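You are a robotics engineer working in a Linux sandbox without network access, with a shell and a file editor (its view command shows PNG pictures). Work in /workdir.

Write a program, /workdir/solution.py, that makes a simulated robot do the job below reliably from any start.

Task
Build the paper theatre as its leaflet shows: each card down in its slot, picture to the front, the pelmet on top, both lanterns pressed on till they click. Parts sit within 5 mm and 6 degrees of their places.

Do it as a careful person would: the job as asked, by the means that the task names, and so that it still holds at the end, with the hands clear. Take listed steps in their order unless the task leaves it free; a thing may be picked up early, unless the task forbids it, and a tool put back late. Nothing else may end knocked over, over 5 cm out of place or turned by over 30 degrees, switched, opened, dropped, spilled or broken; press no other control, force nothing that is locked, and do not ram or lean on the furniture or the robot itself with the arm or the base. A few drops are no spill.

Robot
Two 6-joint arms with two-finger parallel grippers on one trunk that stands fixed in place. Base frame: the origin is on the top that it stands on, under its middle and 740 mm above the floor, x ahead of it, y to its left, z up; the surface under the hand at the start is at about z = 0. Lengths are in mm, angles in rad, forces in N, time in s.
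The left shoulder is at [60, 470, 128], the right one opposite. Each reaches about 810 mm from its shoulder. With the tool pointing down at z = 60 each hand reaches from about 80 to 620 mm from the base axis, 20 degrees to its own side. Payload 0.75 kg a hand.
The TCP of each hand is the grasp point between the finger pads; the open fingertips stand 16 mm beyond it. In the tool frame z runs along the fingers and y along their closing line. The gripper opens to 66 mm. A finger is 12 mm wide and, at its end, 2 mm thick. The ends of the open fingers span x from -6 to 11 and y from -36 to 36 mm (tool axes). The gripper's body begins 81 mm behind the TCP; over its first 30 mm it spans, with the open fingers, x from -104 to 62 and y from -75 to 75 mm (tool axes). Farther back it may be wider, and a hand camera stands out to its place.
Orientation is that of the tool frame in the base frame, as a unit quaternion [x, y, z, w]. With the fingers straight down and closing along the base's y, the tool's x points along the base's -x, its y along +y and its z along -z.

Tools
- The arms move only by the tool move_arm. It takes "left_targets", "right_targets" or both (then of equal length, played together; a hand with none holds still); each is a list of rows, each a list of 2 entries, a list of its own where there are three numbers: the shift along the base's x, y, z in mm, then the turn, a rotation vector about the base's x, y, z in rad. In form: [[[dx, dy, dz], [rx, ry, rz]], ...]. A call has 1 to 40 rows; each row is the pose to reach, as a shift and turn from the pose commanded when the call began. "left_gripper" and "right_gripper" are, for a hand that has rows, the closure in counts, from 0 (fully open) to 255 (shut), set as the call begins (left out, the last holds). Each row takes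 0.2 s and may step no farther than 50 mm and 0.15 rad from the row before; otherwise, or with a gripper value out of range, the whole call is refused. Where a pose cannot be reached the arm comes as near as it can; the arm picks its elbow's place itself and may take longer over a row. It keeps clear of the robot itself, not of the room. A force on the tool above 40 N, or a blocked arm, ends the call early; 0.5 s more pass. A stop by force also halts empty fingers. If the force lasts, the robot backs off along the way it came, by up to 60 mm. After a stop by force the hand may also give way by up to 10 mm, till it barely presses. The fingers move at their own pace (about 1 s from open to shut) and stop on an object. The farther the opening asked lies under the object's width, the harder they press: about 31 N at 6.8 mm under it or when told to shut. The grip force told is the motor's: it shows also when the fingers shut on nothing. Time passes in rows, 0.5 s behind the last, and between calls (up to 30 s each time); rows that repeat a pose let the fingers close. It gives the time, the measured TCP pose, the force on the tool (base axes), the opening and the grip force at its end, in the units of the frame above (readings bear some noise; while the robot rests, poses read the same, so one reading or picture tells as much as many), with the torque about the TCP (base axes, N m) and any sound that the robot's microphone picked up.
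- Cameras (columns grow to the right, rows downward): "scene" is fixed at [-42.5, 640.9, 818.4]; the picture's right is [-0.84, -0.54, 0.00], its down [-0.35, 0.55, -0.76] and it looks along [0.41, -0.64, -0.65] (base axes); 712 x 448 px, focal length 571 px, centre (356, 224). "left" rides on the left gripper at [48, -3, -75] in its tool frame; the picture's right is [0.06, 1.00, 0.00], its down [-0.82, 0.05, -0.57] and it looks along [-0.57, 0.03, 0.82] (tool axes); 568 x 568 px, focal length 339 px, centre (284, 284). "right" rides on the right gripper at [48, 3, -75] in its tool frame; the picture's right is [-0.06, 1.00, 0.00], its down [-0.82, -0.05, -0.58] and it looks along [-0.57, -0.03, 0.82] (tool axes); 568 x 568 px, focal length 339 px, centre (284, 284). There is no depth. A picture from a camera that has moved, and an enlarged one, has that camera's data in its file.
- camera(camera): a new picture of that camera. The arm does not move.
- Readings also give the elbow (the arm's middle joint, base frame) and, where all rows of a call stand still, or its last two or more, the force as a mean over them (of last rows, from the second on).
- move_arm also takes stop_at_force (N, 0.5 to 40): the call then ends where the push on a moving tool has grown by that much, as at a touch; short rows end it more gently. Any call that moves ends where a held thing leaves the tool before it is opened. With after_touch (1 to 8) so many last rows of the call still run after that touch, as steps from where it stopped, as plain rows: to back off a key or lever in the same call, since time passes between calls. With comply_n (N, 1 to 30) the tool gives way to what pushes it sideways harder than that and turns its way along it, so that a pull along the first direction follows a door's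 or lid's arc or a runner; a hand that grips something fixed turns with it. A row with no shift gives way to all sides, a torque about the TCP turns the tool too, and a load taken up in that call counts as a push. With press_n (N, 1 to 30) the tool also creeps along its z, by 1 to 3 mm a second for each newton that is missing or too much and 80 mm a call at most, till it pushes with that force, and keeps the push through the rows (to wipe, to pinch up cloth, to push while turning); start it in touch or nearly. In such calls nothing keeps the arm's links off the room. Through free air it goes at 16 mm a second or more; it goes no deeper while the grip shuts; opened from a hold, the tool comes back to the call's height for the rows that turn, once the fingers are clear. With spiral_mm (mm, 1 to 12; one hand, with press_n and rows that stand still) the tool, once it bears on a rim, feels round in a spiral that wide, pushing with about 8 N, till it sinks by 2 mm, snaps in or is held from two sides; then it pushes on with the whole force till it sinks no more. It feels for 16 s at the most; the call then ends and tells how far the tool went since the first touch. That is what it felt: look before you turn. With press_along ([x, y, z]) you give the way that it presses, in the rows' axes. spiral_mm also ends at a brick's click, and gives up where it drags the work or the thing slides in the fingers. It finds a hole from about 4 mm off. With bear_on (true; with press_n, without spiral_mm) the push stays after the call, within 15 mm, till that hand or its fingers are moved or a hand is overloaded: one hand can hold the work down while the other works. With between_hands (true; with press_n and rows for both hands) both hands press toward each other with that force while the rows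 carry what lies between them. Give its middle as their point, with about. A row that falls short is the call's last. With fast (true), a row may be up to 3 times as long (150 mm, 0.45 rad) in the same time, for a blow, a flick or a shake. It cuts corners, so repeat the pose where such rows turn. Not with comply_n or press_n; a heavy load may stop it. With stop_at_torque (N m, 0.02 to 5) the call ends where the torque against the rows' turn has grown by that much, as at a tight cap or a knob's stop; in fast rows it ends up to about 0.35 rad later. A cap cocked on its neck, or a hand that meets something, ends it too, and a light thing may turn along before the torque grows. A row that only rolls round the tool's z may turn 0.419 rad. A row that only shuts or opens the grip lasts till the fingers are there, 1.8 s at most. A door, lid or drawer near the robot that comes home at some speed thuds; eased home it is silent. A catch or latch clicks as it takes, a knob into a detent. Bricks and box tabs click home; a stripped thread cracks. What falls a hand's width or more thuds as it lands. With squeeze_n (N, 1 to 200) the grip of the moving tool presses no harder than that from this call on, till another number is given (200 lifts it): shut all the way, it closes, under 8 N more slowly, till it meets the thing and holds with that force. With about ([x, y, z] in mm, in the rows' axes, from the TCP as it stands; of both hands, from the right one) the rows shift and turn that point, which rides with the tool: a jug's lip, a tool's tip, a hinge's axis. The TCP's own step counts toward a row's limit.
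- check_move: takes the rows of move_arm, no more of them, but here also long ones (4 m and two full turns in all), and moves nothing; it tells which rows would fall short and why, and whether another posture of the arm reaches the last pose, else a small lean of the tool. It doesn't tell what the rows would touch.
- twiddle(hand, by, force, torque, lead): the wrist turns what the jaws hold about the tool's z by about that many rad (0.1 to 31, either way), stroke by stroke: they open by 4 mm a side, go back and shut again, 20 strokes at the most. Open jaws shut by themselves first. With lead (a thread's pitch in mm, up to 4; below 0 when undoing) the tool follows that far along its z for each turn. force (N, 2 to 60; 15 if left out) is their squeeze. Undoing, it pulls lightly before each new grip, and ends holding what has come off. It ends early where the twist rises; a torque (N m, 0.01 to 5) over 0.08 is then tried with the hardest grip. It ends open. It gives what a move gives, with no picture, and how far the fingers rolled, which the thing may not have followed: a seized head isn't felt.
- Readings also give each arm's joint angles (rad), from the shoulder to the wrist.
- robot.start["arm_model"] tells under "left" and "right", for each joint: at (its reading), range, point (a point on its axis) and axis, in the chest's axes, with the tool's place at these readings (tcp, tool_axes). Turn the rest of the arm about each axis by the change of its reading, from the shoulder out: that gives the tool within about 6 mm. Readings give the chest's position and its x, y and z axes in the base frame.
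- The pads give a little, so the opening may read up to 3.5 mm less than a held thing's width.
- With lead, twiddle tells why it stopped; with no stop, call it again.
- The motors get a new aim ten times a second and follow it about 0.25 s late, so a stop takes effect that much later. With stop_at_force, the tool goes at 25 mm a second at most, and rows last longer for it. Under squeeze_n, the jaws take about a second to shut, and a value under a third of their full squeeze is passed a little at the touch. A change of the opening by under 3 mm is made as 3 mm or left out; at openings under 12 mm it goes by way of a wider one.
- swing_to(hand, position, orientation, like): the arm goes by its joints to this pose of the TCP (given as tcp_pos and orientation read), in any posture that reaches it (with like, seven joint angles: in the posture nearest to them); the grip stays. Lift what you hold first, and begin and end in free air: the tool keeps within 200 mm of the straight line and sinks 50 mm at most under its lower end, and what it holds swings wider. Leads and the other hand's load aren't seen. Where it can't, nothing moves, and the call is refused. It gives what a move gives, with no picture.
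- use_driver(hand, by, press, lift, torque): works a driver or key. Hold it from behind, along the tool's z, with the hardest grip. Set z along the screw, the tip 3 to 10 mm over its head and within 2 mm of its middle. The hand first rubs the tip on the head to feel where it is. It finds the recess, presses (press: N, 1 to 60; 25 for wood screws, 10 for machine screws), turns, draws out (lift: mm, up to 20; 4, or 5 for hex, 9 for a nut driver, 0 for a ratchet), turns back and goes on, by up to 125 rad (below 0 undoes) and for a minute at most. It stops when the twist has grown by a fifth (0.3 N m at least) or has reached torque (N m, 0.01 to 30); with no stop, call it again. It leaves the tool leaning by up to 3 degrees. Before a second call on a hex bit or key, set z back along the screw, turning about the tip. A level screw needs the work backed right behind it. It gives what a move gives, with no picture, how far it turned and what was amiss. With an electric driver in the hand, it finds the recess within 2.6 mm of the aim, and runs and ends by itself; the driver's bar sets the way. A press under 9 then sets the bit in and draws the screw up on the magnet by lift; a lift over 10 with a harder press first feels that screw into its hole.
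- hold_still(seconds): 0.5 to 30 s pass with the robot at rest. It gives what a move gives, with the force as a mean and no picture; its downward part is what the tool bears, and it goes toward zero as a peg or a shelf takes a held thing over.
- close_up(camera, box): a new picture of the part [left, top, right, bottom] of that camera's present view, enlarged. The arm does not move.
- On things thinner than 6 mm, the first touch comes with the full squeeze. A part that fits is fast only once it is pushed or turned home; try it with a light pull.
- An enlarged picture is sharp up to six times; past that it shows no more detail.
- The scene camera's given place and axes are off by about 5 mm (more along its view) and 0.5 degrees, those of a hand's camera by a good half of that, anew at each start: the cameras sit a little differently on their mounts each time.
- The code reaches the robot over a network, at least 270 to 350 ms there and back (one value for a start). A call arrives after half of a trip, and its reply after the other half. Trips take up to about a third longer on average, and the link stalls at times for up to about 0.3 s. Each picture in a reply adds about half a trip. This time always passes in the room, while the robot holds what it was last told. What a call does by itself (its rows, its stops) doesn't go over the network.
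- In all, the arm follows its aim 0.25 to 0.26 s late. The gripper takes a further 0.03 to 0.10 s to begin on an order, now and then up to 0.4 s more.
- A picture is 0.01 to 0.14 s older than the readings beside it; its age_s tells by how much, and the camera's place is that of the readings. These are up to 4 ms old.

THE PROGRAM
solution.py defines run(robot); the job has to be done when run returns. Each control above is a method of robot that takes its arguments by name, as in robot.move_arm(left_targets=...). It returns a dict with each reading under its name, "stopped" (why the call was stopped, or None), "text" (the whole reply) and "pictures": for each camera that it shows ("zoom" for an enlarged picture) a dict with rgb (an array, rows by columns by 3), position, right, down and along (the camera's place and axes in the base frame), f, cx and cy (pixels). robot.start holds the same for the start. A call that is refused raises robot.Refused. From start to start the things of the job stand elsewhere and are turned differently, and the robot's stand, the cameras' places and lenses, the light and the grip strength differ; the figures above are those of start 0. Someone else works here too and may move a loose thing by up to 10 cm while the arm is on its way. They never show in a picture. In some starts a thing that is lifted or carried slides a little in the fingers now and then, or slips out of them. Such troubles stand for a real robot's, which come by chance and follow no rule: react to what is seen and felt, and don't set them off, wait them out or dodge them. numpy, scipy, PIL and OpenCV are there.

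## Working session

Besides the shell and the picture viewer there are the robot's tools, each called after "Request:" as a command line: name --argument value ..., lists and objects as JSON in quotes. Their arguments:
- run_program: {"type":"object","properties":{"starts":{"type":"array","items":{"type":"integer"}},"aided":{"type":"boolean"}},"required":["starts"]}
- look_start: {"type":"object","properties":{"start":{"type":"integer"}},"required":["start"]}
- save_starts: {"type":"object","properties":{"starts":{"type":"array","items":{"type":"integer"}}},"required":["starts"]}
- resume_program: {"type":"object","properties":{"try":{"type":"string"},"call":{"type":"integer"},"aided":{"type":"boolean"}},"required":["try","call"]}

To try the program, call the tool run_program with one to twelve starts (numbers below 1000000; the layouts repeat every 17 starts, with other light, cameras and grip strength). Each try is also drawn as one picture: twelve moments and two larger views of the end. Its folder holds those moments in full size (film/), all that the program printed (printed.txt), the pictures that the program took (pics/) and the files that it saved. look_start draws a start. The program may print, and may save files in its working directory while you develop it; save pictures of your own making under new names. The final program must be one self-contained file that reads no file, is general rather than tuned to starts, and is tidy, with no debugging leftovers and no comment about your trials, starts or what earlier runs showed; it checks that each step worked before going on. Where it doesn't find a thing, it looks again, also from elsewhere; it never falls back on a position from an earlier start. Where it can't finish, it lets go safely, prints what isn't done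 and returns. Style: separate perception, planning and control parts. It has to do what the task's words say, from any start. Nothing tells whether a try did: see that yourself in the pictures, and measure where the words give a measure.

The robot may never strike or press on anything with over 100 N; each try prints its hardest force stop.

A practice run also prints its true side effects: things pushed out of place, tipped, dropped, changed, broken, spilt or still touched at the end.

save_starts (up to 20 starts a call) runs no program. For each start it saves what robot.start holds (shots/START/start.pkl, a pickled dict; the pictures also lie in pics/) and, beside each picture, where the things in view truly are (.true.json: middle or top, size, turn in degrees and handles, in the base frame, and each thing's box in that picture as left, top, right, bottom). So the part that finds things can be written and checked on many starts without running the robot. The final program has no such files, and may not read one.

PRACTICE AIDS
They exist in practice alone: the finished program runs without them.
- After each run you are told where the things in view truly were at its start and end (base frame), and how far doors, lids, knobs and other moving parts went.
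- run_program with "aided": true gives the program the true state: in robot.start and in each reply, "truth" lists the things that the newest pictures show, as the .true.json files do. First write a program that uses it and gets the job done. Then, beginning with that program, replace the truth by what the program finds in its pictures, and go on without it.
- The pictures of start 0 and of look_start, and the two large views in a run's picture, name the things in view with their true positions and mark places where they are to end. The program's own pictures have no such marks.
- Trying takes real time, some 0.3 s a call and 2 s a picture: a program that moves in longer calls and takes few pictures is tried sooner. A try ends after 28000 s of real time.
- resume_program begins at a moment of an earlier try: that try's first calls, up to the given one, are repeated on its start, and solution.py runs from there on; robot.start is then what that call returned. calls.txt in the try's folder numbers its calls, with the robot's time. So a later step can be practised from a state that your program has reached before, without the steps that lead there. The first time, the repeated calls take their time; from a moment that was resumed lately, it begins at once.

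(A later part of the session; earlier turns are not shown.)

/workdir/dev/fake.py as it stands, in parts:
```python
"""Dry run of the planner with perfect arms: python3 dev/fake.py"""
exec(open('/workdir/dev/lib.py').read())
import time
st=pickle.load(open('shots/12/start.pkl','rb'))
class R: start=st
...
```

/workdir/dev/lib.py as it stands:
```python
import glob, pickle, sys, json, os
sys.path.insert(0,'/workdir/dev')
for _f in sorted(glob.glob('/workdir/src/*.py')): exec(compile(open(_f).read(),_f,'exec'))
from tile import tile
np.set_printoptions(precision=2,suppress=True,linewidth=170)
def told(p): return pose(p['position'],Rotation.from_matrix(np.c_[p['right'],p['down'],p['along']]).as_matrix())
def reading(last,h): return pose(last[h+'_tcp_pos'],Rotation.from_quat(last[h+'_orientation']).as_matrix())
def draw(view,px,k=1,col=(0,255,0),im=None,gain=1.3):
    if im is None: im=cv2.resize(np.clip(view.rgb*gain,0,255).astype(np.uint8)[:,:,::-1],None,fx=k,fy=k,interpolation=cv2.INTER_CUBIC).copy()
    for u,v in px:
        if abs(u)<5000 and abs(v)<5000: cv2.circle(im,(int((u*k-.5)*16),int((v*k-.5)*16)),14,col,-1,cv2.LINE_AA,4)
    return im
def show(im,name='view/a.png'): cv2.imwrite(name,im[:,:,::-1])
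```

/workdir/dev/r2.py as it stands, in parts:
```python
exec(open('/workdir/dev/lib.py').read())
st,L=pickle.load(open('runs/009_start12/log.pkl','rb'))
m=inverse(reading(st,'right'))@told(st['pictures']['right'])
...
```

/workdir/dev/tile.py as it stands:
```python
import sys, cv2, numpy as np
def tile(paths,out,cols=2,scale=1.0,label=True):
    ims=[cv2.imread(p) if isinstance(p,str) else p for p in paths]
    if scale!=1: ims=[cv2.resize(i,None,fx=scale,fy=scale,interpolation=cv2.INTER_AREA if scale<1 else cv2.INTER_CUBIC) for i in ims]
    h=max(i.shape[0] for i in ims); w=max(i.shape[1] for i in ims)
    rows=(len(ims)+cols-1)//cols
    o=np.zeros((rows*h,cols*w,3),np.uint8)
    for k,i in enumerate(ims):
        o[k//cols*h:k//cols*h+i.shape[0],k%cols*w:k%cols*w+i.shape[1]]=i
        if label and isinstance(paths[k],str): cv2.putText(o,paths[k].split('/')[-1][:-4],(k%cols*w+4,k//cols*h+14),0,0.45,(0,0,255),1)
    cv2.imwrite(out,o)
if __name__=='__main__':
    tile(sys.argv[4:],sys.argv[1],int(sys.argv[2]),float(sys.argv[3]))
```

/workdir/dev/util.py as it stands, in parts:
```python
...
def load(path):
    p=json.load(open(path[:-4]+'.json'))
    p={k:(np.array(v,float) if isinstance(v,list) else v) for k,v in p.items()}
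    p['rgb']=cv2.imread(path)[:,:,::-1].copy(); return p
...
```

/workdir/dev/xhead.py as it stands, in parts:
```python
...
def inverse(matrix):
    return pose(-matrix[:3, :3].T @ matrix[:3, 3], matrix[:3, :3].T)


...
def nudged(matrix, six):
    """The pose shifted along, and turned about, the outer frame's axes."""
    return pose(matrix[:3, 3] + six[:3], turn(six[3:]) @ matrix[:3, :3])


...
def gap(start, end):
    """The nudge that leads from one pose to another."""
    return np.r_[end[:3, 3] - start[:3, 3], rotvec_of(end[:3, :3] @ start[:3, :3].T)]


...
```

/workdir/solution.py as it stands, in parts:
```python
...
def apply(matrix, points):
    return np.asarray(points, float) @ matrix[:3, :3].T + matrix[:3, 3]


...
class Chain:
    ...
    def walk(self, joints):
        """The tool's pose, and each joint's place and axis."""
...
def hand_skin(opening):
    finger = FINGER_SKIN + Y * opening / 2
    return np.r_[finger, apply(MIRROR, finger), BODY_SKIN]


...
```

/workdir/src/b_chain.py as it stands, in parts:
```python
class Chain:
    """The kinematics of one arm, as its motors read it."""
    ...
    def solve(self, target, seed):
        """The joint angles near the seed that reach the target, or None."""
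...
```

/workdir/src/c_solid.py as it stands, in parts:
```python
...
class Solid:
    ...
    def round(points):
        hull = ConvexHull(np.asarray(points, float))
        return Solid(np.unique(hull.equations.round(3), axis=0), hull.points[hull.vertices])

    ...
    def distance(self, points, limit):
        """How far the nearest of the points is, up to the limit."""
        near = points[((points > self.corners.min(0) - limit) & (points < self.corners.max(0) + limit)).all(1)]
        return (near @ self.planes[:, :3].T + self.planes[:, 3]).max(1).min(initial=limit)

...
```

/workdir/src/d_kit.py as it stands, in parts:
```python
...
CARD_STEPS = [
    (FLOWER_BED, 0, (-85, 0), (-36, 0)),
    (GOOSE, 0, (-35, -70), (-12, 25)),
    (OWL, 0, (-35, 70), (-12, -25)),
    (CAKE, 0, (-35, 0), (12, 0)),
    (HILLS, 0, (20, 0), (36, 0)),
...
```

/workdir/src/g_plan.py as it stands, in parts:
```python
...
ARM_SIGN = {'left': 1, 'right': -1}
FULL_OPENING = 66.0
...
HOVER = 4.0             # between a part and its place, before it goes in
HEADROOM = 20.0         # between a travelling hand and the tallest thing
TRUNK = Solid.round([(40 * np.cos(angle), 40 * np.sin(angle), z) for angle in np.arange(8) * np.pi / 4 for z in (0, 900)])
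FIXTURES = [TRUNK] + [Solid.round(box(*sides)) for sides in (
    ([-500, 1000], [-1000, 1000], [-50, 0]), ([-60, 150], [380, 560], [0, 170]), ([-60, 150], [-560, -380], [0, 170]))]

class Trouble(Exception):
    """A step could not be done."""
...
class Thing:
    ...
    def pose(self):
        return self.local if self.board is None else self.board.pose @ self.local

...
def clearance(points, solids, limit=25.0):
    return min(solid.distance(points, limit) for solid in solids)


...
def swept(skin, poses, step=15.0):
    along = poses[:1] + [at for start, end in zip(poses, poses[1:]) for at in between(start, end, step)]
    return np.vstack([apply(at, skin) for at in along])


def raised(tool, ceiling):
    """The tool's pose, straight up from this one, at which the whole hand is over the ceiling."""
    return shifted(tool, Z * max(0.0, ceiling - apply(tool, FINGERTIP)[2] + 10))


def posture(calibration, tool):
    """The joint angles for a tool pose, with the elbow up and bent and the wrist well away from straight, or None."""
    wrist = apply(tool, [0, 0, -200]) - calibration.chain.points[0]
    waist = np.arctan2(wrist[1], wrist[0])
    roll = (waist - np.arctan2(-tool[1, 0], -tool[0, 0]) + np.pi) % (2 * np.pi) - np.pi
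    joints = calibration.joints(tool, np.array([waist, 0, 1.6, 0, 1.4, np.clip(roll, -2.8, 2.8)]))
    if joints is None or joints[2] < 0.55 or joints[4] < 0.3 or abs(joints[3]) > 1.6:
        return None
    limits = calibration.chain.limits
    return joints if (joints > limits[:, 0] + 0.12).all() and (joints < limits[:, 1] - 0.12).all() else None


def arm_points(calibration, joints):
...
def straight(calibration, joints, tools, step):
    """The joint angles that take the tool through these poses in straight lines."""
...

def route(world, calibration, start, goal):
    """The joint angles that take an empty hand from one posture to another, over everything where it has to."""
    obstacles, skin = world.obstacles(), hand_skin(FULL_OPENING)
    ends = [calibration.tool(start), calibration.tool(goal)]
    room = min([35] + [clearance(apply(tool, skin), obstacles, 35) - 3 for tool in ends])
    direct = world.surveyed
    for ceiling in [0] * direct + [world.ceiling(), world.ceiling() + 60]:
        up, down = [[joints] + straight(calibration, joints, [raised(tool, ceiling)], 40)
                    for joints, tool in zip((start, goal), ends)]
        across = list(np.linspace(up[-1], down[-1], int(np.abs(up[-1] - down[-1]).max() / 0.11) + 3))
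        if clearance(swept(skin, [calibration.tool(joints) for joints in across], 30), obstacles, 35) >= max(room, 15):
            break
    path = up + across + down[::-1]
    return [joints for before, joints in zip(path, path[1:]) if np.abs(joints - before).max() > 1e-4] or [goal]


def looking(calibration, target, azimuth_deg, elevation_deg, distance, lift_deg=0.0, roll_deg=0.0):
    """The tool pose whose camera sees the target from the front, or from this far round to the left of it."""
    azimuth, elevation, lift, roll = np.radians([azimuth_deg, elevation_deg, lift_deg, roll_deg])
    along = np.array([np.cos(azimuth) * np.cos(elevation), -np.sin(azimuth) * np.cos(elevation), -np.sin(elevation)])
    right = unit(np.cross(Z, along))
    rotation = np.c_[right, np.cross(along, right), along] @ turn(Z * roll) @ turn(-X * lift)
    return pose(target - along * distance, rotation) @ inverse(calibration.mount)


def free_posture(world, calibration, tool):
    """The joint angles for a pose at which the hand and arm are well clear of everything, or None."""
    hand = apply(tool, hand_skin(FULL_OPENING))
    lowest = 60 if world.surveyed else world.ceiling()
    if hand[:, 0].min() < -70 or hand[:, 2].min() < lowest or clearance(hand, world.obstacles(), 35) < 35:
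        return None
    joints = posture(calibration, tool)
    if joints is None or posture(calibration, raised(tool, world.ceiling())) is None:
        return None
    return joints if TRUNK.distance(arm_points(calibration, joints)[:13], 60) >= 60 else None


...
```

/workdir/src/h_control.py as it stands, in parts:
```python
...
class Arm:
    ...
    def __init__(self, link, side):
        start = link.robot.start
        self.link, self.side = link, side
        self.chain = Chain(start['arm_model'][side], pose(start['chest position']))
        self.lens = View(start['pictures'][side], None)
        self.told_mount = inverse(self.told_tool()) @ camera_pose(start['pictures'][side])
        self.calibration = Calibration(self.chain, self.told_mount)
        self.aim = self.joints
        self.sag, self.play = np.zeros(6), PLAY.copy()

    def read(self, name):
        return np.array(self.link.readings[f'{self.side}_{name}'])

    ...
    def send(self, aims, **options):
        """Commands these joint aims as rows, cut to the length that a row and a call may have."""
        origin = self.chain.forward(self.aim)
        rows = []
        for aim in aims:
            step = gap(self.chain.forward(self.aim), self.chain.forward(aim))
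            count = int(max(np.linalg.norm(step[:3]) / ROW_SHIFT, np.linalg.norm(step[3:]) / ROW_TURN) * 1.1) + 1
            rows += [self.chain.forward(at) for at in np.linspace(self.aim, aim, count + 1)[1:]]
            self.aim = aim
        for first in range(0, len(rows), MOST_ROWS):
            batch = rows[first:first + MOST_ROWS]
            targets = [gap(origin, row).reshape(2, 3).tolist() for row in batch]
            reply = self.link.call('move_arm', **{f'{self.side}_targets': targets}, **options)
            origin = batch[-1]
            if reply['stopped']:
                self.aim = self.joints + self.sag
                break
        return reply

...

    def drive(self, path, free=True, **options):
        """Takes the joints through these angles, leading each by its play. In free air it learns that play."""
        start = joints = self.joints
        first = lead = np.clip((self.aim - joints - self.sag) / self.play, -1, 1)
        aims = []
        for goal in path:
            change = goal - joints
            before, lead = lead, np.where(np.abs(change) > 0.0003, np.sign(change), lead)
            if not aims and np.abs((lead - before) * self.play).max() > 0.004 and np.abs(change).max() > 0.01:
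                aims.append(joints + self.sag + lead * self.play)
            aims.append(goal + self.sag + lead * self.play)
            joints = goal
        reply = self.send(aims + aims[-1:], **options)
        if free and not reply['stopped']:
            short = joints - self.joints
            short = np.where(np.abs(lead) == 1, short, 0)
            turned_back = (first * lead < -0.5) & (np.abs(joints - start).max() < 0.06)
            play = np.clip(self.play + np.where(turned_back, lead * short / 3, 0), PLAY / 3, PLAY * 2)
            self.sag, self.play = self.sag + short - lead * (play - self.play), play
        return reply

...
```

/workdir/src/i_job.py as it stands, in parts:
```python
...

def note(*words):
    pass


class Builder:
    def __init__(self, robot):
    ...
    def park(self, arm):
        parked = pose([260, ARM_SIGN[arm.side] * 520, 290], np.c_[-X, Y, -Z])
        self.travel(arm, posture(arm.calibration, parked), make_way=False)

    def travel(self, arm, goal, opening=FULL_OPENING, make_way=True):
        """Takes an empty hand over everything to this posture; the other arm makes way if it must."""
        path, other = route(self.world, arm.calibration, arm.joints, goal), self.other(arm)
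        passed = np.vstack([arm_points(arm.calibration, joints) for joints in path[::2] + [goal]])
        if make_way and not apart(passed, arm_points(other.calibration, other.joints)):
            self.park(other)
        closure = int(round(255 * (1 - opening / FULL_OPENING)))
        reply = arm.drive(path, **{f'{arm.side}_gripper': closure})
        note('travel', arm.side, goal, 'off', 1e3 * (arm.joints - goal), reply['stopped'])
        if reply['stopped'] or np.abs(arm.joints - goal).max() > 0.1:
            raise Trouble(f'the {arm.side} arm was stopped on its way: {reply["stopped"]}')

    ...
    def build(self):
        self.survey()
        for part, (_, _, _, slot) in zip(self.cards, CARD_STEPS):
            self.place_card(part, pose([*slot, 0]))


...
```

```bash
cd /workdir && python3 - <<'E'
import re
p='src/g_plan.py'; s=open(p).read()
s=s.replace('''HEADROOM = 20.0         # between a travelling hand and the tallest thing
''','''HEADROOM = 20.0         # between a travelling hand and the tallest thing
ELBOW_ROOM = 555.0      # how far to either side an elbow may go, for the sake of the walls
''')
s=s.replace('''    if joints is None or joints[2] < 0.55 or joints[4] < 0.3 or abs(joints[3]) > 1.6:
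        return None
    limits = calibration.chain.limits
    return joints if (joints > limits[:, 0] + 0.12).all() and (joints < limits[:, 1] - 0.12).all() else None
''','''    if joints is None or joints[2] < 0.55 or joints[4] < 0.3 or abs(joints[3]) > 1.6:
        return None
    limits = calibration.chain.limits
    within = (joints > limits[:, 0] + 0.12).all() and (joints < limits[:, 1] - 0.12).all()
    return joints if within and elbow_span(calibration, joints) < ELBOW_ROOM else None
''')
s=s.replace('''def posture(calibration, tool):''','''def elbow_span(calibration, joints):
    return abs(calibration.chain.walk(joints)[1][2, 1])


def posture(calibration, tool):''')
old=s[s.index('def route('):s.index('def looking(')]
new='''def route(world, calibration, start, goal):
    """The joint angles that take an empty hand from one posture to another, over everything where it has to."""
    obstacles, skin = world.obstacles(), hand_skin(FULL_OPENING)
    ends = [calibration.tool(start), calibration.tool(goal)]
    room = max(15, min([35] + [clearance(apply(tool, skin), obstacles, 35) - 3 for tool in ends]))
    span = max(ELBOW_ROOM, elbow_span(calibration, start)) + 8
    ceilings = [0] * world.surveyed + [world.ceiling(), world.ceiling() + 60]
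    for by_hub, ceiling in itertools.product((False, True), ceilings):
        up, down = [[joints] + straight(calibration, joints, [raised(tool, ceiling)], 40)
                    for joints, tool in zip((start, goal), ends)]
        halfway = (up[-1] + down[-1]) / 2
        stops = [up[-1]] + [np.r_[halfway[0], -0.25, 1.6, 0, 1.7, halfway[5]]] * by_hub + [down[-1]]
        across = [joints for first, last in zip(stops, stops[1:])
                  for joints in np.linspace(first, last, int(np.abs(first - last).max() / 0.11) + 3)]
        path = up + across + down[::-1]
        if (clearance(swept(skin, [calibration.tool(joints) for joints in across], 30), obstacles, 35) >= room
                and max(elbow_span(calibration, joints) for joints in path) < span):
            return [joints for before, joints in zip(path, path[1:]) if np.abs(joints - before).max() > 1e-4] or [goal]
    raise Trouble('an arm has no clear way')


'''
s=s.replace(old,new)
s=s.replace('''    if hand[:, 0].min() < -70 or hand[:, 2].min() < lowest or clearance(hand, world.obstacles(), 35) < 35:
        return None
    joints = posture(calibration, tool)
    if joints is None or posture''','''    if hand[:, 0].min() < -70 or hand[:, 2].min() < lowest or clearance(hand, world.obstacles(), 35) < 35:
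        return None
    joints = posture(calibration, tool)
    if joints is None or abs(joints[5]) > 2.4 or posture''')
s=s.replace('''    ([-500, 1000], [-1000, 1000], [-50, 0]), ([-60, 150], [380, 560], [0, 170]), ([-60, 150], [-560, -380], [0, 170]))]''',
'''    ([-500, 1000], [-1000, 1000], [-50, 0]), ([-500, 1000], [640, 700], [0, 900]), ([-500, 1000], [-700, -640], [0, 900]),
    ([-60, 150], [380, 560], [0, 170]), ([-60, 150], [-560, -380], [0, 170]))]''')
open(p,'w').write(s)
p='src/i_job.py'; s=open(p).read()
s=s.replace("pose([260, ARM_SIGN[arm.side] * 520, 290]","pose([280, ARM_SIGN[arm.side] * 480, 290]")
open(p,'w').write(s)
p='src/h_control.py'; s=open(p).read()
s=s.replace("self.aim = self.joints + self.sag\n","self.aim = self.joints\n")
open(p,'w').write(s)
E
cat > dev/devtail.py <<'E'


# ---------------------------------------------------------------- development wrapper
import pickle as _pickle, traceback as _traceback
np.set_printoptions(precision=2, suppress=True, linewidth=200)
_LOG, _NOTES = [], []
_RESUME = globals().get('_RESUME')


def note(*words):
    _NOTES.append(f'[{len(_LOG)}] ' + ' '.join(f'{w:.2f}' if isinstance(w, (float, np.floating)) else str(w) for w in words))


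def _strip(reply):
    reply = dict(reply)
    if reply.get('pictures'):
        reply['pictures'] = {k: {**p, 'rgb': cv2.imencode('.png', p['rgb'])[1]} for k, p in reply['pictures'].items()}
    return reply


def _dress(reply):
    reply = dict(reply)
    if reply.get('pictures'):
        reply['pictures'] = {k: {**p, 'rgb': cv2.imdecode(p['rgb'], 1)} for k, p in reply['pictures'].items()}
    return reply


class _EndOfLog(BaseException):
    pass


class _Recorder:
    def __init__(self, robot, resume=None):
        self._robot, self._old = robot, []
        self.Refused = robot.Refused if robot else _EndOfLog
        if resume:
            start, log = _pickle.load(open(resume[0] + '/log.pkl', 'rb'))
            self.start, self._old = _dress(start), log[:resume[1]]
        else:
            self.start = robot.start

    def __getattr__(self, name):
        def call(**arguments):
            if len(_LOG) < len(self._old):
                entry = self._old[len(_LOG)]
                assert entry[0] == name, (len(_LOG), entry[0], name)
                for key in ('left_targets', 'right_targets'):
                    assert (key in arguments) == (key in entry[1]), (len(_LOG), key)
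                    if key in arguments and np.abs(np.array(arguments[key][-1]) - entry[1][key][-1]).max() > 0.3:
                        note('REPLAY DIFFERS', np.ravel(np.array(arguments[key][-1]) - entry[1][key][-1]))
                _LOG.append(entry)
                return _dress(entry[2])
            if self._robot is None:
                raise _EndOfLog()
            reply = getattr(self._robot, name)(**arguments)
            _LOG.append((name, arguments, _strip(reply)))
            return reply
        return call


_run = run


def run(robot):
    recorder = _Recorder(robot, _RESUME)
    try:
        _run(recorder)
    except BaseException:
        print(_traceback.format_exc()[-700:])
    finally:
        _pickle.dump((_strip(recorder.start), _LOG), open('log.pkl', 'wb'))
        open('notes.txt', 'w').write('\n'.join(_NOTES) + '\n')
E
cat > dev/build.py <<'E'
"""python3 dev/build.py [final] [extra.py] [runs/X:call]: concatenates src/*.py into solution.py
(final: without note() lines and wrapper; runs/X:call replays that log's first calls, for resume_program)"""
import glob, re, sys
parts=[open(f).read().strip('\n') for f in sorted(glob.glob('/workdir/src/*.py'))]
text='\n\n\n'.join(parts)+'\n'
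if 'final' in sys.argv:
    text=text.replace('def note(*words):\n    pass\n\n\n','')
    text=''.join(l for l in text.splitlines(True) if not re.match(r'\s*note\(',l))
else:
    for f in sys.argv[1:]:
        if ':' in f: text+='\n_RESUME = (%r, %s)\n'%('/workdir/'+f.split(':')[0],f.split(':')[1])
        else: text+='\n\n'+open(f).read()
    text+=open('/workdir/dev/devtail.py').read()
compile(text,'solution.py','exec')
open('/workdir/solution.py','w').write(text)
print(len(text.splitlines()),'lines')
E
cat >> dev/lib.py <<'E'
_note=note
exec(open('/workdir/dev/devtail.py').read())
def replay(run_dir,upto=10**6):
    """Runs the current sources against a log, as far as it goes. Gives the Builder."""
    _LOG.clear(); _NOTES.clear()
    b=Builder(_Recorder(None,(run_dir,upto)))
    try: b.build()
    except _EndOfLog: pass
    return b
def logged(run_dir):
    st,L=pickle.load(open(run_dir+'/log.pkl','rb')); return st,L
def picture(L,i): return list(_dress(L[i-1][2])['pictures'].values())[0]
E
python3 dev/fake.py 2>&1 | cut -c1-200 | head -20; python3 dev/build.py
```

```text
(299, -160)
   left 19 [0.25 0.35 0.53 0.27 0.38 0.8 ] [340, 299, 440, 340, 300, 439, 390]
   right 52 [0.53 0.24 0.27 0.34 0.27 1.17] [300, 339, 339, 439, 299, 300, 300]
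   flower bed    right  tilt  16 tip [  0. -24.   7.] h 59.0 room [5.62 5.62] elbow 2.21 eye [122.  46. 215.] az 56 seen 0.81 False 0.7 1.2
   goose         right  tilt   8 tip [ 0. -8. 30.] h 59.0 room [25.   12.18] elbow 1.89 eye [101.  32. 232.] az 42 seen 0.75 False 0.2 1.2
   owl           right  tilt  48 tip [ 0.  0. 32.] h 119.0 room [11.56 11.62] elbow 2.41 eye [138. -52. 201.] az 42 seen 0.85 False 0.2 1.0
   cake          right  tilt  24 tip [ 0.  0. 38.] h 104.0 room [25.    2.46] elbow 2.06 eye [ 91. -44. 347.] az 28 seen 0.56 False 0.2 1.2
   hills         right  tilt  24 tip [  0. -42.  30.] h 89.0 room [ 5.85 19.04] elbow 2.1 eye [ 139. -111.  288.] az 14 seen 0.81 False 0.9 0.6
   fir tree      right  tilt   0 tip [ 0.  0. 72.] h 149.0 room [25.   18.45] elbow 1.52 eye [125.  56. 256.] az 42 seen 0.82 True 0.3 1.2
   fir tree      right  tilt   0 tip [ 0.  0. 72.] h 179.0 room [22.38 23.45] elbow 1.87 eye [125. -44. 256.] az 42 seen 0.63 True 0.3 1.8
   blossom tree  right  tilt   0 tip [ 0.  0. 74.] h 164.0 room [25.    6.61] elbow 1.5 eye [101.  76. 252.] az 42 seen 0.86 True 0.5 1.2
   blossom tree  right  tilt   0 tip [ 0.  0. 80.] h 119.0 room [25.    7.17] elbow 1.97 eye [101. -64. 252.] az 42 seen 0.89 True 0.5 1.2
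   night sky     right  tilt  48 tip [ 0.  0. 98.] h 59.0 room [25.   18.56] elbow 2.05 eye [161. -56. 187.] az 28 seen 0.49 True 0.7 0.3
   left curtain  right  tilt   0 tip [  0.  -5. 102.] h 164.0 room [25. 25.] elbow 1.51 eye [ 54.  81. 374.] az 40 seen 0.83 True 0.3 1.0
   right curtain right  tilt   0 tip [  0.   5. 102.] h 149.0 room [25. 25.] elbow 2.05 eye [120.  87. 238.] az 70 seen 0.84 True 0.3 1.5
(249, -60)
   left 27 [0.35 0.38 0.53 0.33 0.38 0.84] [300, 299, 439, 339, 390, 259, 390]
   right 53 [0.55 0.29 0.37 0.38 0.3  1.33] [299, 340, 340, 440, 339, 300, 299]
   flower bed    left   tilt   8 tip [ 0. 24.  7.] h 59.0 room [6.3 6.3] elbow 1.3 eye [  46. -209.  138.] az -42 seen 0.86 True 0.7 0.3
   goose         left   tilt  16 tip [ 0. -8. 30.] h 59.0 room [25.   12.18] elbow 1.36 eye [  29. -221.  176.] az -42 seen 0.78 True 0.2 0.4
1304 lines
```

```bash
cd /workdir && python3 - <<'E'
p='src/h_control.py'; s=open(p).read()
s=s.replace("def drive(self, path, free=True, **options):","def drive(self, path, free=True, rest=1, **options):")
s=s.replace("reply = self.send(aims + aims[-1:], **options)","reply = self.send(aims + aims[-1:] * rest, **options)")
open(p,'w').write(s)
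p='src/i_job.py'; s=open(p).read()
s=s.replace("reply = arm.drive(path, **{","reply = arm.drive(path, rest=5, **{")
s=s.replace("for part, (_, _, _, slot) in zip(self.cards, CARD_STEPS):","for part, (_, _, _, slot) in zip(self.cards[:3], CARD_STEPS):")
open(p,'w').write(s)
E
python3 dev/build.py
```

```text
1304 lines
```

Request:
run_program --starts '[12]'

```text
start 12: the program ran to its end; ended at 132 s after 39 calls; force stops 0; side effects: none; picture: runs/010_start12/film.png
truly, at the start (base frame, mm): flower bed card middle [234.0, 128.0, 21.0], turned -90.0 degrees; goose card middle [284.0, 58.0, 37.0], turned -90.0 degrees; owl card middle [284.0, 198.0, 40.0], turned -90.0 degrees; cake card middle [284.0, 128.0, 45.0], turned -90.0 degrees; hills card middle [339.0, 128.0, 37.0], turned -90.0 degrees; night sky card middle [406.0, 128.0, 69.0], turned -90.0 degrees; blossom tree card middle [337.0, -278.0, 57.0], turned -90.0 degrees; blossom tree card middle [341.0, -418.0, 57.0], turned -90.0 degrees; fir tree card middle [337.0, -348.0, 60.0], turned -90.0 degrees; fir tree card middle [402.0, -423.0, 60.0], turned -90.0 degrees; curtain card middle [402.0, -351.0, 71.0], turned -90.0 degrees; curtain card middle [406.0, -265.0, 71.0], turned -90.0 degrees; red pelmet middle [284.0, -348.0, 25.0], turned -90.0 degrees; yellow lantern middle [244.0, -270.0, 27.0], turned -101.0 degrees; yellow lantern middle [244.0, -376.0, 27.0], turned -86.0 degrees; spacer strip middle [362.0, 450.0, 15.0], turned -90.0 degrees
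truly, at the end (base frame, mm): flower bed card middle [234.0, 128.0, 21.0], turned -90.0 degrees; goose card middle [284.0, 58.0, 37.0], turned -90.0 degrees; owl card middle [284.0, 198.0, 40.0], turned -90.0 degrees; cake card middle [284.0, 128.0, 45.0], turned -90.0 degrees; hills card middle [339.0, 128.0, 37.0], turned -90.0 degrees; night sky card middle [406.0, 128.0, 69.0], turned -90.0 degrees; blossom tree card middle [337.0, -278.0, 57.0], turned -90.0 degrees; blossom tree card middle [341.0, -418.0, 57.0], turned -90.0 degrees; fir tree card middle [337.0, -348.0, 60.0], turned -90.0 degrees; fir tree card middle [402.0, -423.0, 60.0], turned -90.0 degrees; curtain card middle [402.0, -351.0, 71.0], turned -90.0 degrees; curtain card middle [406.0, -265.0, 71.0], turned -90.0 degrees; red pelmet middle [284.0, -348.0, 25.0], turned -90.0 degrees; yellow lantern middle [244.0, -270.0, 27.0], turned -101.0 degrees; yellow lantern middle [244.0, -376.0, 27.0], turned -86.0 degrees; spacer strip middle [362.0, 450.0, 15.0], turned -90.0 degrees
aking, world.ceiling())), CARD_OPENING + 5)
    ~~~~~~~~~~~^^^^^^^^^^^^^^^^^^^^^^^^^^^^^^^^^^^^^^^^^^^^^^^^^^^^^^^^^^^^^^^^^^^^^^^^^^^^^^^^^^
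  File "solution.py", line 1060, in travel
    path, other = route(self.world, arm.calibration, arm.joints, goal), self.other(arm)
                  ~~~~~^^^^^^^^^^^^^^^^^^^^^^^^^^^^^^^^^^^^^^^^^^^^^^^
  File "solution.py", line 753, in route
    up, down = [[joints] + straight(calibration, joints, [raised(tool, ceiling)], 40)
                           ~~~~~~~~^^^^^^^^^^^^^^^^^^^^^^^^^^^^^^^^^^^^^^^^^^^^^^^^^^
  File "solution.py", line 740, in straight
    raise Trouble('an arm cannot reach that far')
<run_path>.Trouble: an arm cannot reach that far
```

```bash
cd /workdir; cat runs/010_start12/notes.txt | cut -c1-170
```

```text
[1] travel left [-0.05 -0.44  1.79 -0.    1.79 -0.05] off [-3.37 -6.45 -7.82  0.3   8.27 -5.3 ] None
[2] travel right [ 1.12 -0.01  1.2   0.05  2.03  0.46] off [ 2.87 10.18  0.72 -0.27 -2.64  4.09] None
[4] travel right [ 0.75 -0.15  1.84  0.11  1.32 -0.73] off [-12.41  -9.95   4.34  18.39   8.41 -18.66] None
[5] calibrate right [ 294.42 -102.03   22.  ] [0.01]
[6] travel right [-0.26 -0.8   2.39  0.67  1.33 -2.36] off [ -3.7    7.17 -25.85 -16.91  28.31  11.45] None
[7] calibrate right [ 298.03 -101.83   22.  ] [0.21 0.19]
[8] travel right [ 1.51 -0.28  2.   -0.37  1.28  1.18] off [ 22.51  -1.37  21.6  -11.86 -24.9   12.85] None
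[9] calibrate right [ 296.6 -101.9   22. ] [1.82 1.4  1.59]
[10] travel right [-0.27 -0.73  2.36  0.67  1.7  -0.89] off [-26.77 -15.8   -4.49  20.21  10.13 -11.14] None
[11] calibrate right [ 295.74 -102.73   22.  ] [1.51 1.85 3.45 1.59]
[12] travel right [-0.01  0.32  1.32  0.51  1.99 -1.34] off [ 12.16  28.37   7.77   1.16 -14.73   7.07] None
[13] calibrate right [ 295.74 -102.7    22.  ] [1.55 2.04 3.57 1.31 1.39]
[14] travel right [ 0.63 -0.15  1.88  0.19  1.08 -2.03] off [ -1.89  -8.99 -13.26  -0.97  23.87 -12.27] None
[15] calibrate right [ 295.61 -102.76   22.  ] [1.8  1.75 3.65 1.31 1.59 1.27]
[16] travel right [0.81 0.02 1.59 0.27 1.52 0.61] off [ 14.22  -3.5   16.4  -14.92 -31.22  15.64] None
[17] calibrate right [ 295.58 -102.72   22.  ] [2.01 1.63 3.86 1.17 1.61 1.29 2.01]
[18] travel left [ 1.21  0.04  1.66 -0.03  1.06  0.03] off [ 4.2  22.72  5.65 -3.9  -5.93  9.93] None
[19] calibrate left [ 285.39 -116.94   22.  ] [0.02]
[20] travel right [-0.05 -0.43  1.79 -0.05  1.8  -0.08] off [ -4.21 -17.58 -13.52   8.81  16.53  -6.93] None
[21] travel left [ 1.35  0.39  1.17 -0.07  1.21  1.57] off [  9.64   1.74  -2.72 -19.92  14.32   9.82] None
[22] calibrate left [ 287.39 -116.51   22.  ] [0.4  0.63]
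[23] travel left [ 0.46  0.44  1.13  0.67  1.78 -0.9 ] off [-15.42 -11.42  24.52  31.44 -20.97 -10.71] None
[24] calibrate left [ 284.48 -117.21   22.  ] [1.37 1.28 0.85]
[25] travel left [ 0.62 -0.25  2.02  0.71  1.19 -0.49] off [  1.87  -6.9  -15.31  -2.2    4.22   2.08] None
[26] calibrate left [ 284.91 -115.73   22.  ] [1.35 2.2  4.68 4.85]
[27] travel left [ 1.42  0.55  0.91 -0.38  1.63 -0.07] off [ 3.52  8.14  9.29 -4.08 -6.6  -4.73] None
[28] calibrate left [ 284.88 -114.99   22.  ] [3.31 2.04 4.95 5.02 4.04]
[29] travel left [ 1.31 -0.    1.77  0.02  0.83  1.03] off [ 11.96   5.4  -18.2  -28.18  16.2   30.99] None
[30] calibrate left [ 285.09 -114.92   22.  ] [3.61 1.94 5.   5.32 3.7  3.15]
[31] travel left [ 1.54 -0.41  2.16 -0.61  0.98  0.03] off [-12.96 -21.07   1.75  36.26  -6.07 -50.09] None
[32] calibrate left [ 285.   -114.98   22.  ] [3.59 1.97 5.16 5.1  4.2  3.23 2.92]
[33] travel left [ 0.44 -0.53  2.19  0.53  1.33  0.07] off [  2.2   -6.11   1.32 -18.65   0.69  33.35] None
[34] rack 0 [311.25 136.4   16.48] 0.75
[34] rack 1 [311.37 135.97  15.74] 0.39
[35] travel right [ 1.85 -0.46  2.25 -0.48  1.63  2.03] off [ 14.06  23.8    4.14 -10.26   2.12   8.58] None
[36] rack 1 [ 317.76 -340.56   16.05] 0.82
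[37] travel left [ 1.41  0.05  1.96 -0.33  1.06  1.41] off [ 6.25 15.94  3.46 -3.07 13.66 -2.63] None
[38] card flower bed [ 0.01 -0.89  0.77  0.11  0.66  0.01] 0.96
[38] plan right tilt 24.00 [  0.   -28.13  22.67] 59.00
[39] travel left [ 0.02 -0.42  1.77 -0.05  1.76 -0.04] off [  7.84  -8.63  -0.84   6.85 -17.81   3.38] None
```

```bash
cd /workdir && cat > dev/r1.py <<'E'
exec(open('/workdir/dev/lib.py').read())
st,L=logged(sys.argv[1]); st=_dress(st)
ch={s:Chain(st['arm_model'][s],pose(st['chest position'])) for s in ('left','right')}
cmd={s:reading(st,s) for s in ch}; last=st
for i,(n,k,r) in enumerate(L):
    if n!='move_arm': continue
    for s in ch:
        if s+'_targets' in k:
            row=np.array(k[s+'_targets'][-1]).ravel(); cmd[s]=nudged(cmd[s],row)
            q=np.array(r[s+'_joint angles'])[ch[s].moving]; q0=np.array(last[s+'_joint angles'])[ch[s].moving]
            qc=ch[s].solve(cmd[s],q); qr=ch[s].solve(reading(r,s),q)
            if qc is not None: print(i+1,s[0],'tool',(gap(np.eye(4),inverse(cmd[s])@reading(r,s))*[1,1,1,1e3,1e3,1e3]).round().astype(int),'q-cmd',(1e3*(qr-qc)).round().astype(int),'q',q.round(1),'dq',np.sign(q-q0).astype(int))
    last=r
E
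python3 dev/r1.py runs/010_start12
```

```text
1 l tool [-3  0 -2  2  2  1] q-cmd [ -1  11 -14   2   5  -2] q [-0.  -0.4  1.8  0.   1.8 -0.1] dq [-1 -1  1 -1  1 -1]
2 r tool [ 1  0  0 -1 -6  1] q-cmd [ 1 -7  7 -2 -6  1] q [1.1 0.  1.2 0.  2.  0.5] dq [ 1  1 -1  1  1  1]
4 r tool [  1   1   5 -27   8   2] q-cmd [ -8  17  -1  16   9 -12] q [ 0.7 -0.2  1.8  0.1  1.3 -0.7] dq [-1 -1  1  1 -1 -1]
6 r tool [  1  -3  -3 -18 -14   7] q-cmd [-11  24 -27  -1  31   0] q [-0.3 -0.8  2.4  0.7  1.4 -2.4] dq [-1 -1  1  1  1 -1]
8 r tool [ 2 -4 -2  8 -5 -1] q-cmd [  7 -11   7  -9  12   7] q [ 1.5 -0.3  2.  -0.4  1.3  1.2] dq [ 1  1 -1 -1 -1  1]
10 r tool [-1  0 -3 -9 -5 11] q-cmd [-16   7 -10   8  16   2] q [-0.3 -0.8  2.4  0.7  1.7 -0.9] dq [-1 -1  1  1  1 -1]
12 r tool [  1   0   1 -12 -15  15] q-cmd [-7  2 10 13  2  9] q [ 0.   0.3  1.3  0.5  2.  -1.3] dq [ 1  1 -1 -1  1 -1]
14 r tool [  1   3   6 -34 -24  12] q-cmd [ -9  27 -15  12  31  -4] q [ 0.6 -0.2  1.9  0.2  1.1 -2. ] dq [ 1 -1  1 -1 -1 -1]
16 r tool [ 3 -1  0  4 -6  1] q-cmd [  5 -11  13  -7  -6   6] q [0.8 0.  1.6 0.3 1.5 0.6] dq [ 1  1 -1  1  1  1]
18 l tool [ 2  1  1 -2  8 -2] q-cmd [-1 -1  4 -2  5  2] q [ 1.2  0.1  1.7 -0.   1.1  0. ] dq [ 1  1 -1 -1 -1  1]
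20 r tool [-1  2 -2 -6  3 -1] q-cmd [  5   6 -12   6  11   5] q [-0.1 -0.4  1.8 -0.   1.8 -0.1] dq [-1 -1  1 -1  1 -1]
21 l tool [  1   3   1 -15 -17   4] q-cmd [  8   1   1 -22  14  11] q [ 1.4  0.4  1.2 -0.1  1.2  1.6] dq [ 1  1 -1 -1  1  1]
23 l tool [  3  -1   2   7  -5 -17] q-cmd [ -3 -10  26   6  -7   7] q [ 0.4  0.4  1.2  0.7  1.8 -0.9] dq [-1  1 -1  1  1 -1]
25 l tool [  0   4   3   5  10 -17] q-cmd [-5 17 -2  4  3  3] q [ 0.6 -0.3  2.   0.7  1.2 -0.5] dq [ 1 -1  1  1 -1  1]
27 l tool [2 0 1 3 0 5] q-cmd [ -2  -9  20   4 -10  -2] q [ 1.4  0.6  0.9 -0.4  1.6 -0.1] dq [ 1  1 -1 -1  1  1]
29 l tool [  4   2  11 -35   4   2] q-cmd [ 14  30 -11 -29  12  29] q [ 1.3  0.   1.7 -0.   0.8  1.1] dq [-1 -1  1  1 -1  1]
31 l tool [-2 -1  1  9  2  7] q-cmd [ -3   9  -9  12   0 -15] q [ 1.5 -0.4  2.2 -0.6  1.  -0. ] dq [ 1 -1  1 -1  1 -1]
33 l tool [-1  0 -1 -9 -2 -4] q-cmd [  4   3  -8 -11   1  12] q [ 0.4 -0.5  2.2  0.5  1.3  0.1] dq [-1 -1  1  1  1  1]
35 r tool [ -2  -1  -4  -5 -12   2] q-cmd [15 -5 -8 -9 19  8] q [ 1.9 -0.4  2.3 -0.5  1.6  2. ] dq [ 1  1  1 -1 -1  1]
37 l tool [  1   5  -4 -14  -8  -1] q-cmd [  6 -15   8 -10  21  10] q [ 1.4  0.1  2.  -0.3  1.1  1.4] dq [ 1  1 -1 -1 -1  1]
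39 l tool [-1 -3  4 -5 14 -2] q-cmd [18 10  7 -7 -3 19] q [ 0.  -0.4  1.8 -0.   1.7 -0. ] dq [-1 -1 -1  1  1 -1]
```

```bash
cd /workdir && python3 - <<'E'
p='src/g_plan.py'; s=open(p).read()
s=s.replace("room = max(15, min([35] + [clearance(apply(tool, skin), obstacles, 35) - 3 for tool in ends]))","room = min([25] + [clearance(apply(tool, skin), obstacles, 35) - 8 for tool in ends])")
s=s.replace('''    for by_hub, ceiling in itertools.product((False, True), ceilings):
        up, down = [[joints] + straight(calibration, joints, [raised(tool, ceiling)], 40)
                    for joints, tool in zip((start, goal), ends)]
''','''    for by_hub, ceiling in itertools.product((False, True), ceilings):
        try:
            up, down = [[joints] + straight(calibration, joints, [raised(tool, ceiling)], 40)
                        for joints, tool in zip((start, goal), ends)]
        except Trouble:
            continue
''')
s=s.replace("obstacles, 35) >= room\n","obstacles) >= max(room, 12)\n")
s=s.replace("ceilings = [0] * world.surveyed + [world.ceiling(), world.ceiling() + 60]","ceilings = [0] * world.surveyed + [world.ceiling() + extra for extra in (0, 30, 70)]")
open(p,'w').write(s)
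E
cat > /tmp/a.py <<'E'
exec(open('/workdir/dev/lib.py').read())
import time
t=time.time(); b=replay('runs/010_start12'); print('\n'.join(_NOTES[-6:]), time.time()-t)
E
python3 /tmp/a.py
```

```text
Traceback (most recent call last):
  File "/tmp/a.py", line 3, in <module>
    t=time.time(); b=replay('runs/010_start12'); print('\n'.join(_NOTES[-6:]), time.time()-t)
                     ~~~~~~^^^^^^^^^^^^^^^^^^^^
  File "<string>", line 20, in replay
  File "/workdir/src/i_job.py", line 214, in build
    self.place_card(part, pose([*slot, 0]))
    ~~~~~~~~~~~~~~~^^^^^^^^^^^^^^^^^^^^^^^^
  File "/workdir/src/i_job.py", line 157, in place_card
    self.travel(arm, posture(arm.calibration, raised(taking, world.ceiling())), CARD_OPENING + 5)
    ~~~~~~~~~~~^^^^^^^^^^^^^^^^^^^^^^^^^^^^^^^^^^^^^^^^^^^^^^^^^^^^^^^^^^^^^^^^^^^^^^^^^^^^^^^^^^
  File "/workdir/src/i_job.py", line 46, in travel
    path, other = route(self.world, arm.calibration, arm.joints, goal), self.other(arm)
                  ~~~~~^^^^^^^^^^^^^^^^^^^^^^^^^^^^^^^^^^^^^^^^^^^^^^^
  File "/workdir/src/g_plan.py", line 134, in route
    raise Trouble('an arm has no clear way')
Trouble: an arm has no clear way
```

```bash
cd /workdir && cat >> dev/lib.py <<'E'
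def attempt(run_dir,upto=10**6):
    """Like replay, but also survives a Trouble."""
    _LOG.clear(); _NOTES.clear()
    b=Builder(_Recorder(None,(run_dir,upto)))
    try: b.build()
    except _EndOfLog: pass
    except Exception:
        import traceback; print(traceback.format_exc()[-500:]); b.tb=sys.exc_info()[2]
    return b
def frame_of(b,name):
    tb=b.tb
    while tb:
        if tb.tb_frame.f_code.co_name==name: return tb.tb_frame.f_locals
        tb=tb.tb_next
E
cat > /tmp/a.py <<'E'
exec(open('/workdir/dev/lib.py').read())
b=attempt('runs/010_start12'); f=frame_of(b,'route'); globals().update(f)
print(start,goal,ends[1][:3,3],room)
across=np.linspace(start,goal,20)
for q in across:
    t=calibration.tool(q); print(t[:3,3].round(),np.array([o.distance(apply(t,skin),40) for o in obstacles]).round().astype(int),elbow_span(calibration,q).round())
E
python3 /tmp/a.py
```

```text
ibration, raised(taking, world.ceiling())), CARD_OPENING + 5)
    ~~~~~~~~~~~^^^^^^^^^^^^^^^^^^^^^^^^^^^^^^^^^^^^^^^^^^^^^^^^^^^^^^^^^^^^^^^^^^^^^^^^^^^^^^^^^^
  File "/workdir/src/i_job.py", line 46, in travel
    path, other = route(self.world, arm.calibration, arm.joints, goal), self.other(arm)
                  ~~~~~^^^^^^^^^^^^^^^^^^^^^^^^^^^^^^^^^^^^^^^^^^^^^^^
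  File "/workdir/src/g_plan.py", line 134, in route
    raise Trouble('an arm has no clear way')
Trouble: an arm has no clear way

[ 1.86 -0.43  2.26 -0.49  1.63  2.04] [ 1.25  0.65  0.79  0.09  1.32 -0.38] [226.68 107.1  189.67] 25
[  95. -288.  178.] [40 40 40 40 40 40 40 40 40 40 40 40 40 40 40 40 40 40 40 40 40] 539.0
[  89. -267.  183.] [40 40 40 40 40 40 40 40 40 40 40 40 40 40 40 40 40 40 40 40 40] 523.0
[  85. -245.  188.] [40 40 40 40 40 40 40 40 40 40 40 40 40 40 40 40 40 40 40 40 40] 507.0
[  81. -222.  192.] [40 40 40 40 40 40 40 40 40 40 40 40 40 40 40 40 40 40 40 40 40] 490.0
[  80. -200.  195.] [40 40 40 40 40 40 40 40 40 40 40 40 40 40 40 40 40 40 40 40 40] 473.0
[  79. -176.  199.] [40 40 40 40 40 40 40 40 40 40 40 40 40 40 40 40 40 40 40 40 40] 456.0
[  80. -153.  201.] [40 40 40 40 40 40 40 40 40 40 40 40 40 40 40 40 40 40 40 40 40] 439.0
[  83. -129.  203.] [26 40 40 40 40 40 40 40 40 40 40 40 40 40 40 40 40 40 40 40 40] 421.0
[  87. -106.  205.] [11 40 40 40 40 40 40 40 40 40 40 40 40 40 40 40 40 40 40 40 40] 404.0
[ 93. -83. 206.] [-1 40 40 40 40 40 40 40 40 40 40 40 40 40 40 40 40 40 40 40 40] 387.0
[100. -60. 206.] [-8 40 40 40 40 40 40 40 40 40 40 40 40 40 40 40 40 40 40 40 40] 371.0
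[109. -37. 206.] [-9 40 40 40 40 40 40 40 40 40 40 40 40 40 40 40 40 40 40 40 40] 355.0
[119. -16. 205.] [-4 40 40 40 40 40 40 40 40 40 40 40 40 40 40 40 40 40 40 40 40] 339.0
[131.   5. 204.] [ 9 40 40 40 40 40 40 40 40 40 40 40 40 40 40 40 40 40 40 40 40] 324.0
[144.  25. 203.] [25 40 40 40 40 40 40 40 40 40 40 40 40 40 40 40 40 40 40 40 40] 310.0
[158.  44. 201.] [40 40 40 40 40 40 40 40 40 40 40 40 40 40 40 40 40 40 40 40 40] 297.0
[174.  62. 199.] [40 40 40 40 40 40 40 40 40 40 40 40 40 40 40 40 40 40 40 40 40] 284.0
[190.  78. 196.] [40 40 40 40 40 40 40 40 40 40 40 40 40 40 40 40 40 40 40 40 40] 273.0
[208.  94. 193.] [40 40 40 40 40 40 40 40 40 40 40 40 40 40 40 40 40 40 40 40 40] 263.0
[227. 107. 190.] [40 40 40 40 40 40 40 40 40 40 40 40 40 40 40 40 40 40 40 40 40] 254.0
```

```bash
cd /workdir && python3 - <<'E'
import pickle
st=pickle.load(open('shots/12/start.pkl','rb'))
print(st['arm_model']['left']['axis'])
p='src/g_plan.py'; s=open(p).read()
s=s.replace('''    joints = calibration.joints(tool, np.array([waist, 0, 1.6, 0, 1.4, np.clip(roll, -2.8, 2.8)]))
''','''    mirror = np.sign(calibration.chain.axes[0, 2])
    joints = calibration.joints(tool, np.array([mirror * waist, 0, 1.6, 0, 1.4, mirror * np.clip(roll, -2.8, 2.8)]))
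''')
s=s.replace("np.r_[halfway[0], -0.25, 1.6, 0, 1.7, halfway[5]]","np.r_[min(halfway[0], 0.9), -0.1, 1.6, 0, 1.6, halfway[5]]")
open(p,'w').write(s)
p='src/i_job.py'; s=open(p).read()
s=s.replace('''        reply = arm.drive(path, rest=5''','''        arm.sag = np.zeros(6)
        reply = arm.drive(path, rest=5''')
open(p,'w').write(s)
E
python3 dev/fake.py 2>&1 | cut -c1-200 | head -16; python3 dev/build.py
```

```text
[[0.0, 0.0, -1.0], [-0.0016, 1.0, 0.0], [0.0, 0.0, 0.0], [-0.0016, 1.0, 0.0], [-0.9917, -0.0016, -0.1285], [-0.0014, 1.0, -0.0016], [0.0115, 0.0016, 0.9999]]
(299, -160)
   left 33 [0.23 0.33 0.49 0.24 0.28 1.23] [340, 299, 440, 299, 339, 440, 300]
   right 52 [0.53 0.24 0.27 0.34 0.27 1.17] [300, 339, 339, 439, 299, 300, 300]
   flower bed    right  tilt  16 tip [  0. -24.   7.] h 59.0 room [5.62 5.62] elbow 2.21 eye [137.  24. 138.] az 56 seen 0.84 False 0.5 0.8
   goose         right  tilt   8 tip [ 0. -8. 30.] h 59.0 room [25.   12.18] elbow 1.89 eye [101.  32. 232.] az 42 seen 0.75 False 0.2 1.0
   owl           right  tilt  48 tip [ 0.  0. 32.] h 119.0 room [11.56 11.62] elbow 2.41 eye [138. -52. 201.] az 42 seen 0.85 False 0.2 0.9
   cake          right  tilt  24 tip [ 0.  0. 38.] h 104.0 room [25.    2.46] elbow 2.06 eye [ 91. -44. 347.] az 28 seen 0.56 False 0.2 1.0
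   hills         right  tilt  24 tip [  0. -42.  30.] h 89.0 room [ 5.85 19.04] elbow 2.1 eye [ 139. -111.  288.] az 14 seen 0.81 False 0.7 0.6
   fir tree      right  tilt   0 tip [ 0.  0. 72.] h 149.0 room [25.   18.45] elbow 1.52 eye [ 55. 120. 227.] az 42 seen 0.82 True 0.2 1.0
   fir tree      right  tilt   0 tip [ 0.  0. 72.] h 179.0 room [22.38 23.45] elbow 1.87 eye [125. -44. 256.] az 42 seen 0.63 True 0.3 1.7
   blossom tree  right  tilt   0 tip [ 0.  0. 74.] h 164.0 room [25.    6.61] elbow 1.5 eye [ 31. 140. 223.] az 42 seen 0.87 True 0.4 1.0
   blossom tree  right  tilt   0 tip [ 0.  0. 80.] h 119.0 room [25.    7.17] elbow 1.97 eye [101. -64. 252.] az 42 seen 0.89 True 0.5 1.1
   night sky     right  tilt  48 tip [ 0.  0. 98.] h 59.0 room [25.   18.56] elbow 2.05 eye [161. -56. 187.] az 28 seen 0.49 True 0.6 0.3
   left curtain  right  tilt   0 tip [  0.  -5. 102.] h 164.0 room [25. 25.] elbow 1.51 eye [ 53.  82. 267.] az 40 seen 0.85 True 0.2 0.7
   right curtain right  tilt   0 tip [  0.   5. 102.] h 149.0 room [25. 25.] elbow 2.05 eye [120.  87. 238.] az 70 seen 0.84 True 0.3 1.4
(249, -60)
1309 lines
```

Request:
run_program --starts '[12]'

```text
start 12: the program ran to its end; ended at 333 s after 148 calls; force stops 0; side effects: none; picture: runs/011_start12/film.png
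truly, at the start (base frame, mm): flower bed card middle [234.0, 128.0, 21.0], turned -90.0 degrees; goose card middle [284.0, 58.0, 37.0], turned -90.0 degrees; owl card middle [284.0, 198.0, 40.0], turned -90.0 degrees; cake card middle [284.0, 128.0, 45.0], turned -90.0 degrees; hills card middle [339.0, 128.0, 37.0], turned -90.0 degrees; night sky card middle [406.0, 128.0, 69.0], turned -90.0 degrees; blossom tree card middle [337.0, -278.0, 57.0], turned -90.0 degrees; blossom tree card middle [341.0, -418.0, 57.0], turned -90.0 degrees; fir tree card middle [337.0, -348.0, 60.0], turned -90.0 degrees; fir tree card middle [402.0, -423.0, 60.0], turned -90.0 degrees; curtain card middle [402.0, -351.0, 71.0], turned -90.0 degrees; curtain card middle [406.0, -265.0, 71.0], turned -90.0 degrees; red pelmet middle [284.0, -348.0, 25.0], turned -90.0 degrees; yellow lantern middle [244.0, -270.0, 27.0], turned -101.0 degrees; yellow lantern middle [244.0, -376.0, 27.0], turned -86.0 degrees; spacer strip middle [362.0, 450.0, 15.0], turned -90.0 degrees
truly, at the end (base frame, mm): flower bed card middle [264.0, -109.0, 27.0], turned -90.0 degrees; goose card middle [288.0, -84.0, 43.0], turned -90.0 degrees; owl card middle [289.0, -123.0, 47.0], turned -89.0 degrees; cake card middle [284.0, 128.0, 45.0], turned -90.0 degrees; hills card middle [339.0, 128.0, 37.0], turned -90.0 degrees; night sky card middle [406.0, 128.0, 69.0], turned -90.0 degrees; blossom tree card middle [337.0, -278.0, 57.0], turned -90.0 degrees; blossom tree card middle [341.0, -418.0, 57.0], turned -90.0 degrees; fir tree card middle [337.0, -348.0, 60.0], turned -90.0 degrees; fir tree card middle [402.0, -423.0, 60.0], turned -90.0 degrees; curtain card middle [402.0, -351.0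, 71.0], turned -90.0 degrees; curtain card middle [406.0, -265.0, 71.0], turned -90.0 degrees; red pelmet middle [284.0, -348.0, 25.0], turned -90.0 degrees; yellow lantern middle [244.0, -270.0, 27.0], turned -101.0 degrees; yellow lantern middle [244.0, -376.0, 27.0], turned -86.0 degrees; theatre stage middle [300.0, -110.0, 15.0], turned -90.0 degrees
```

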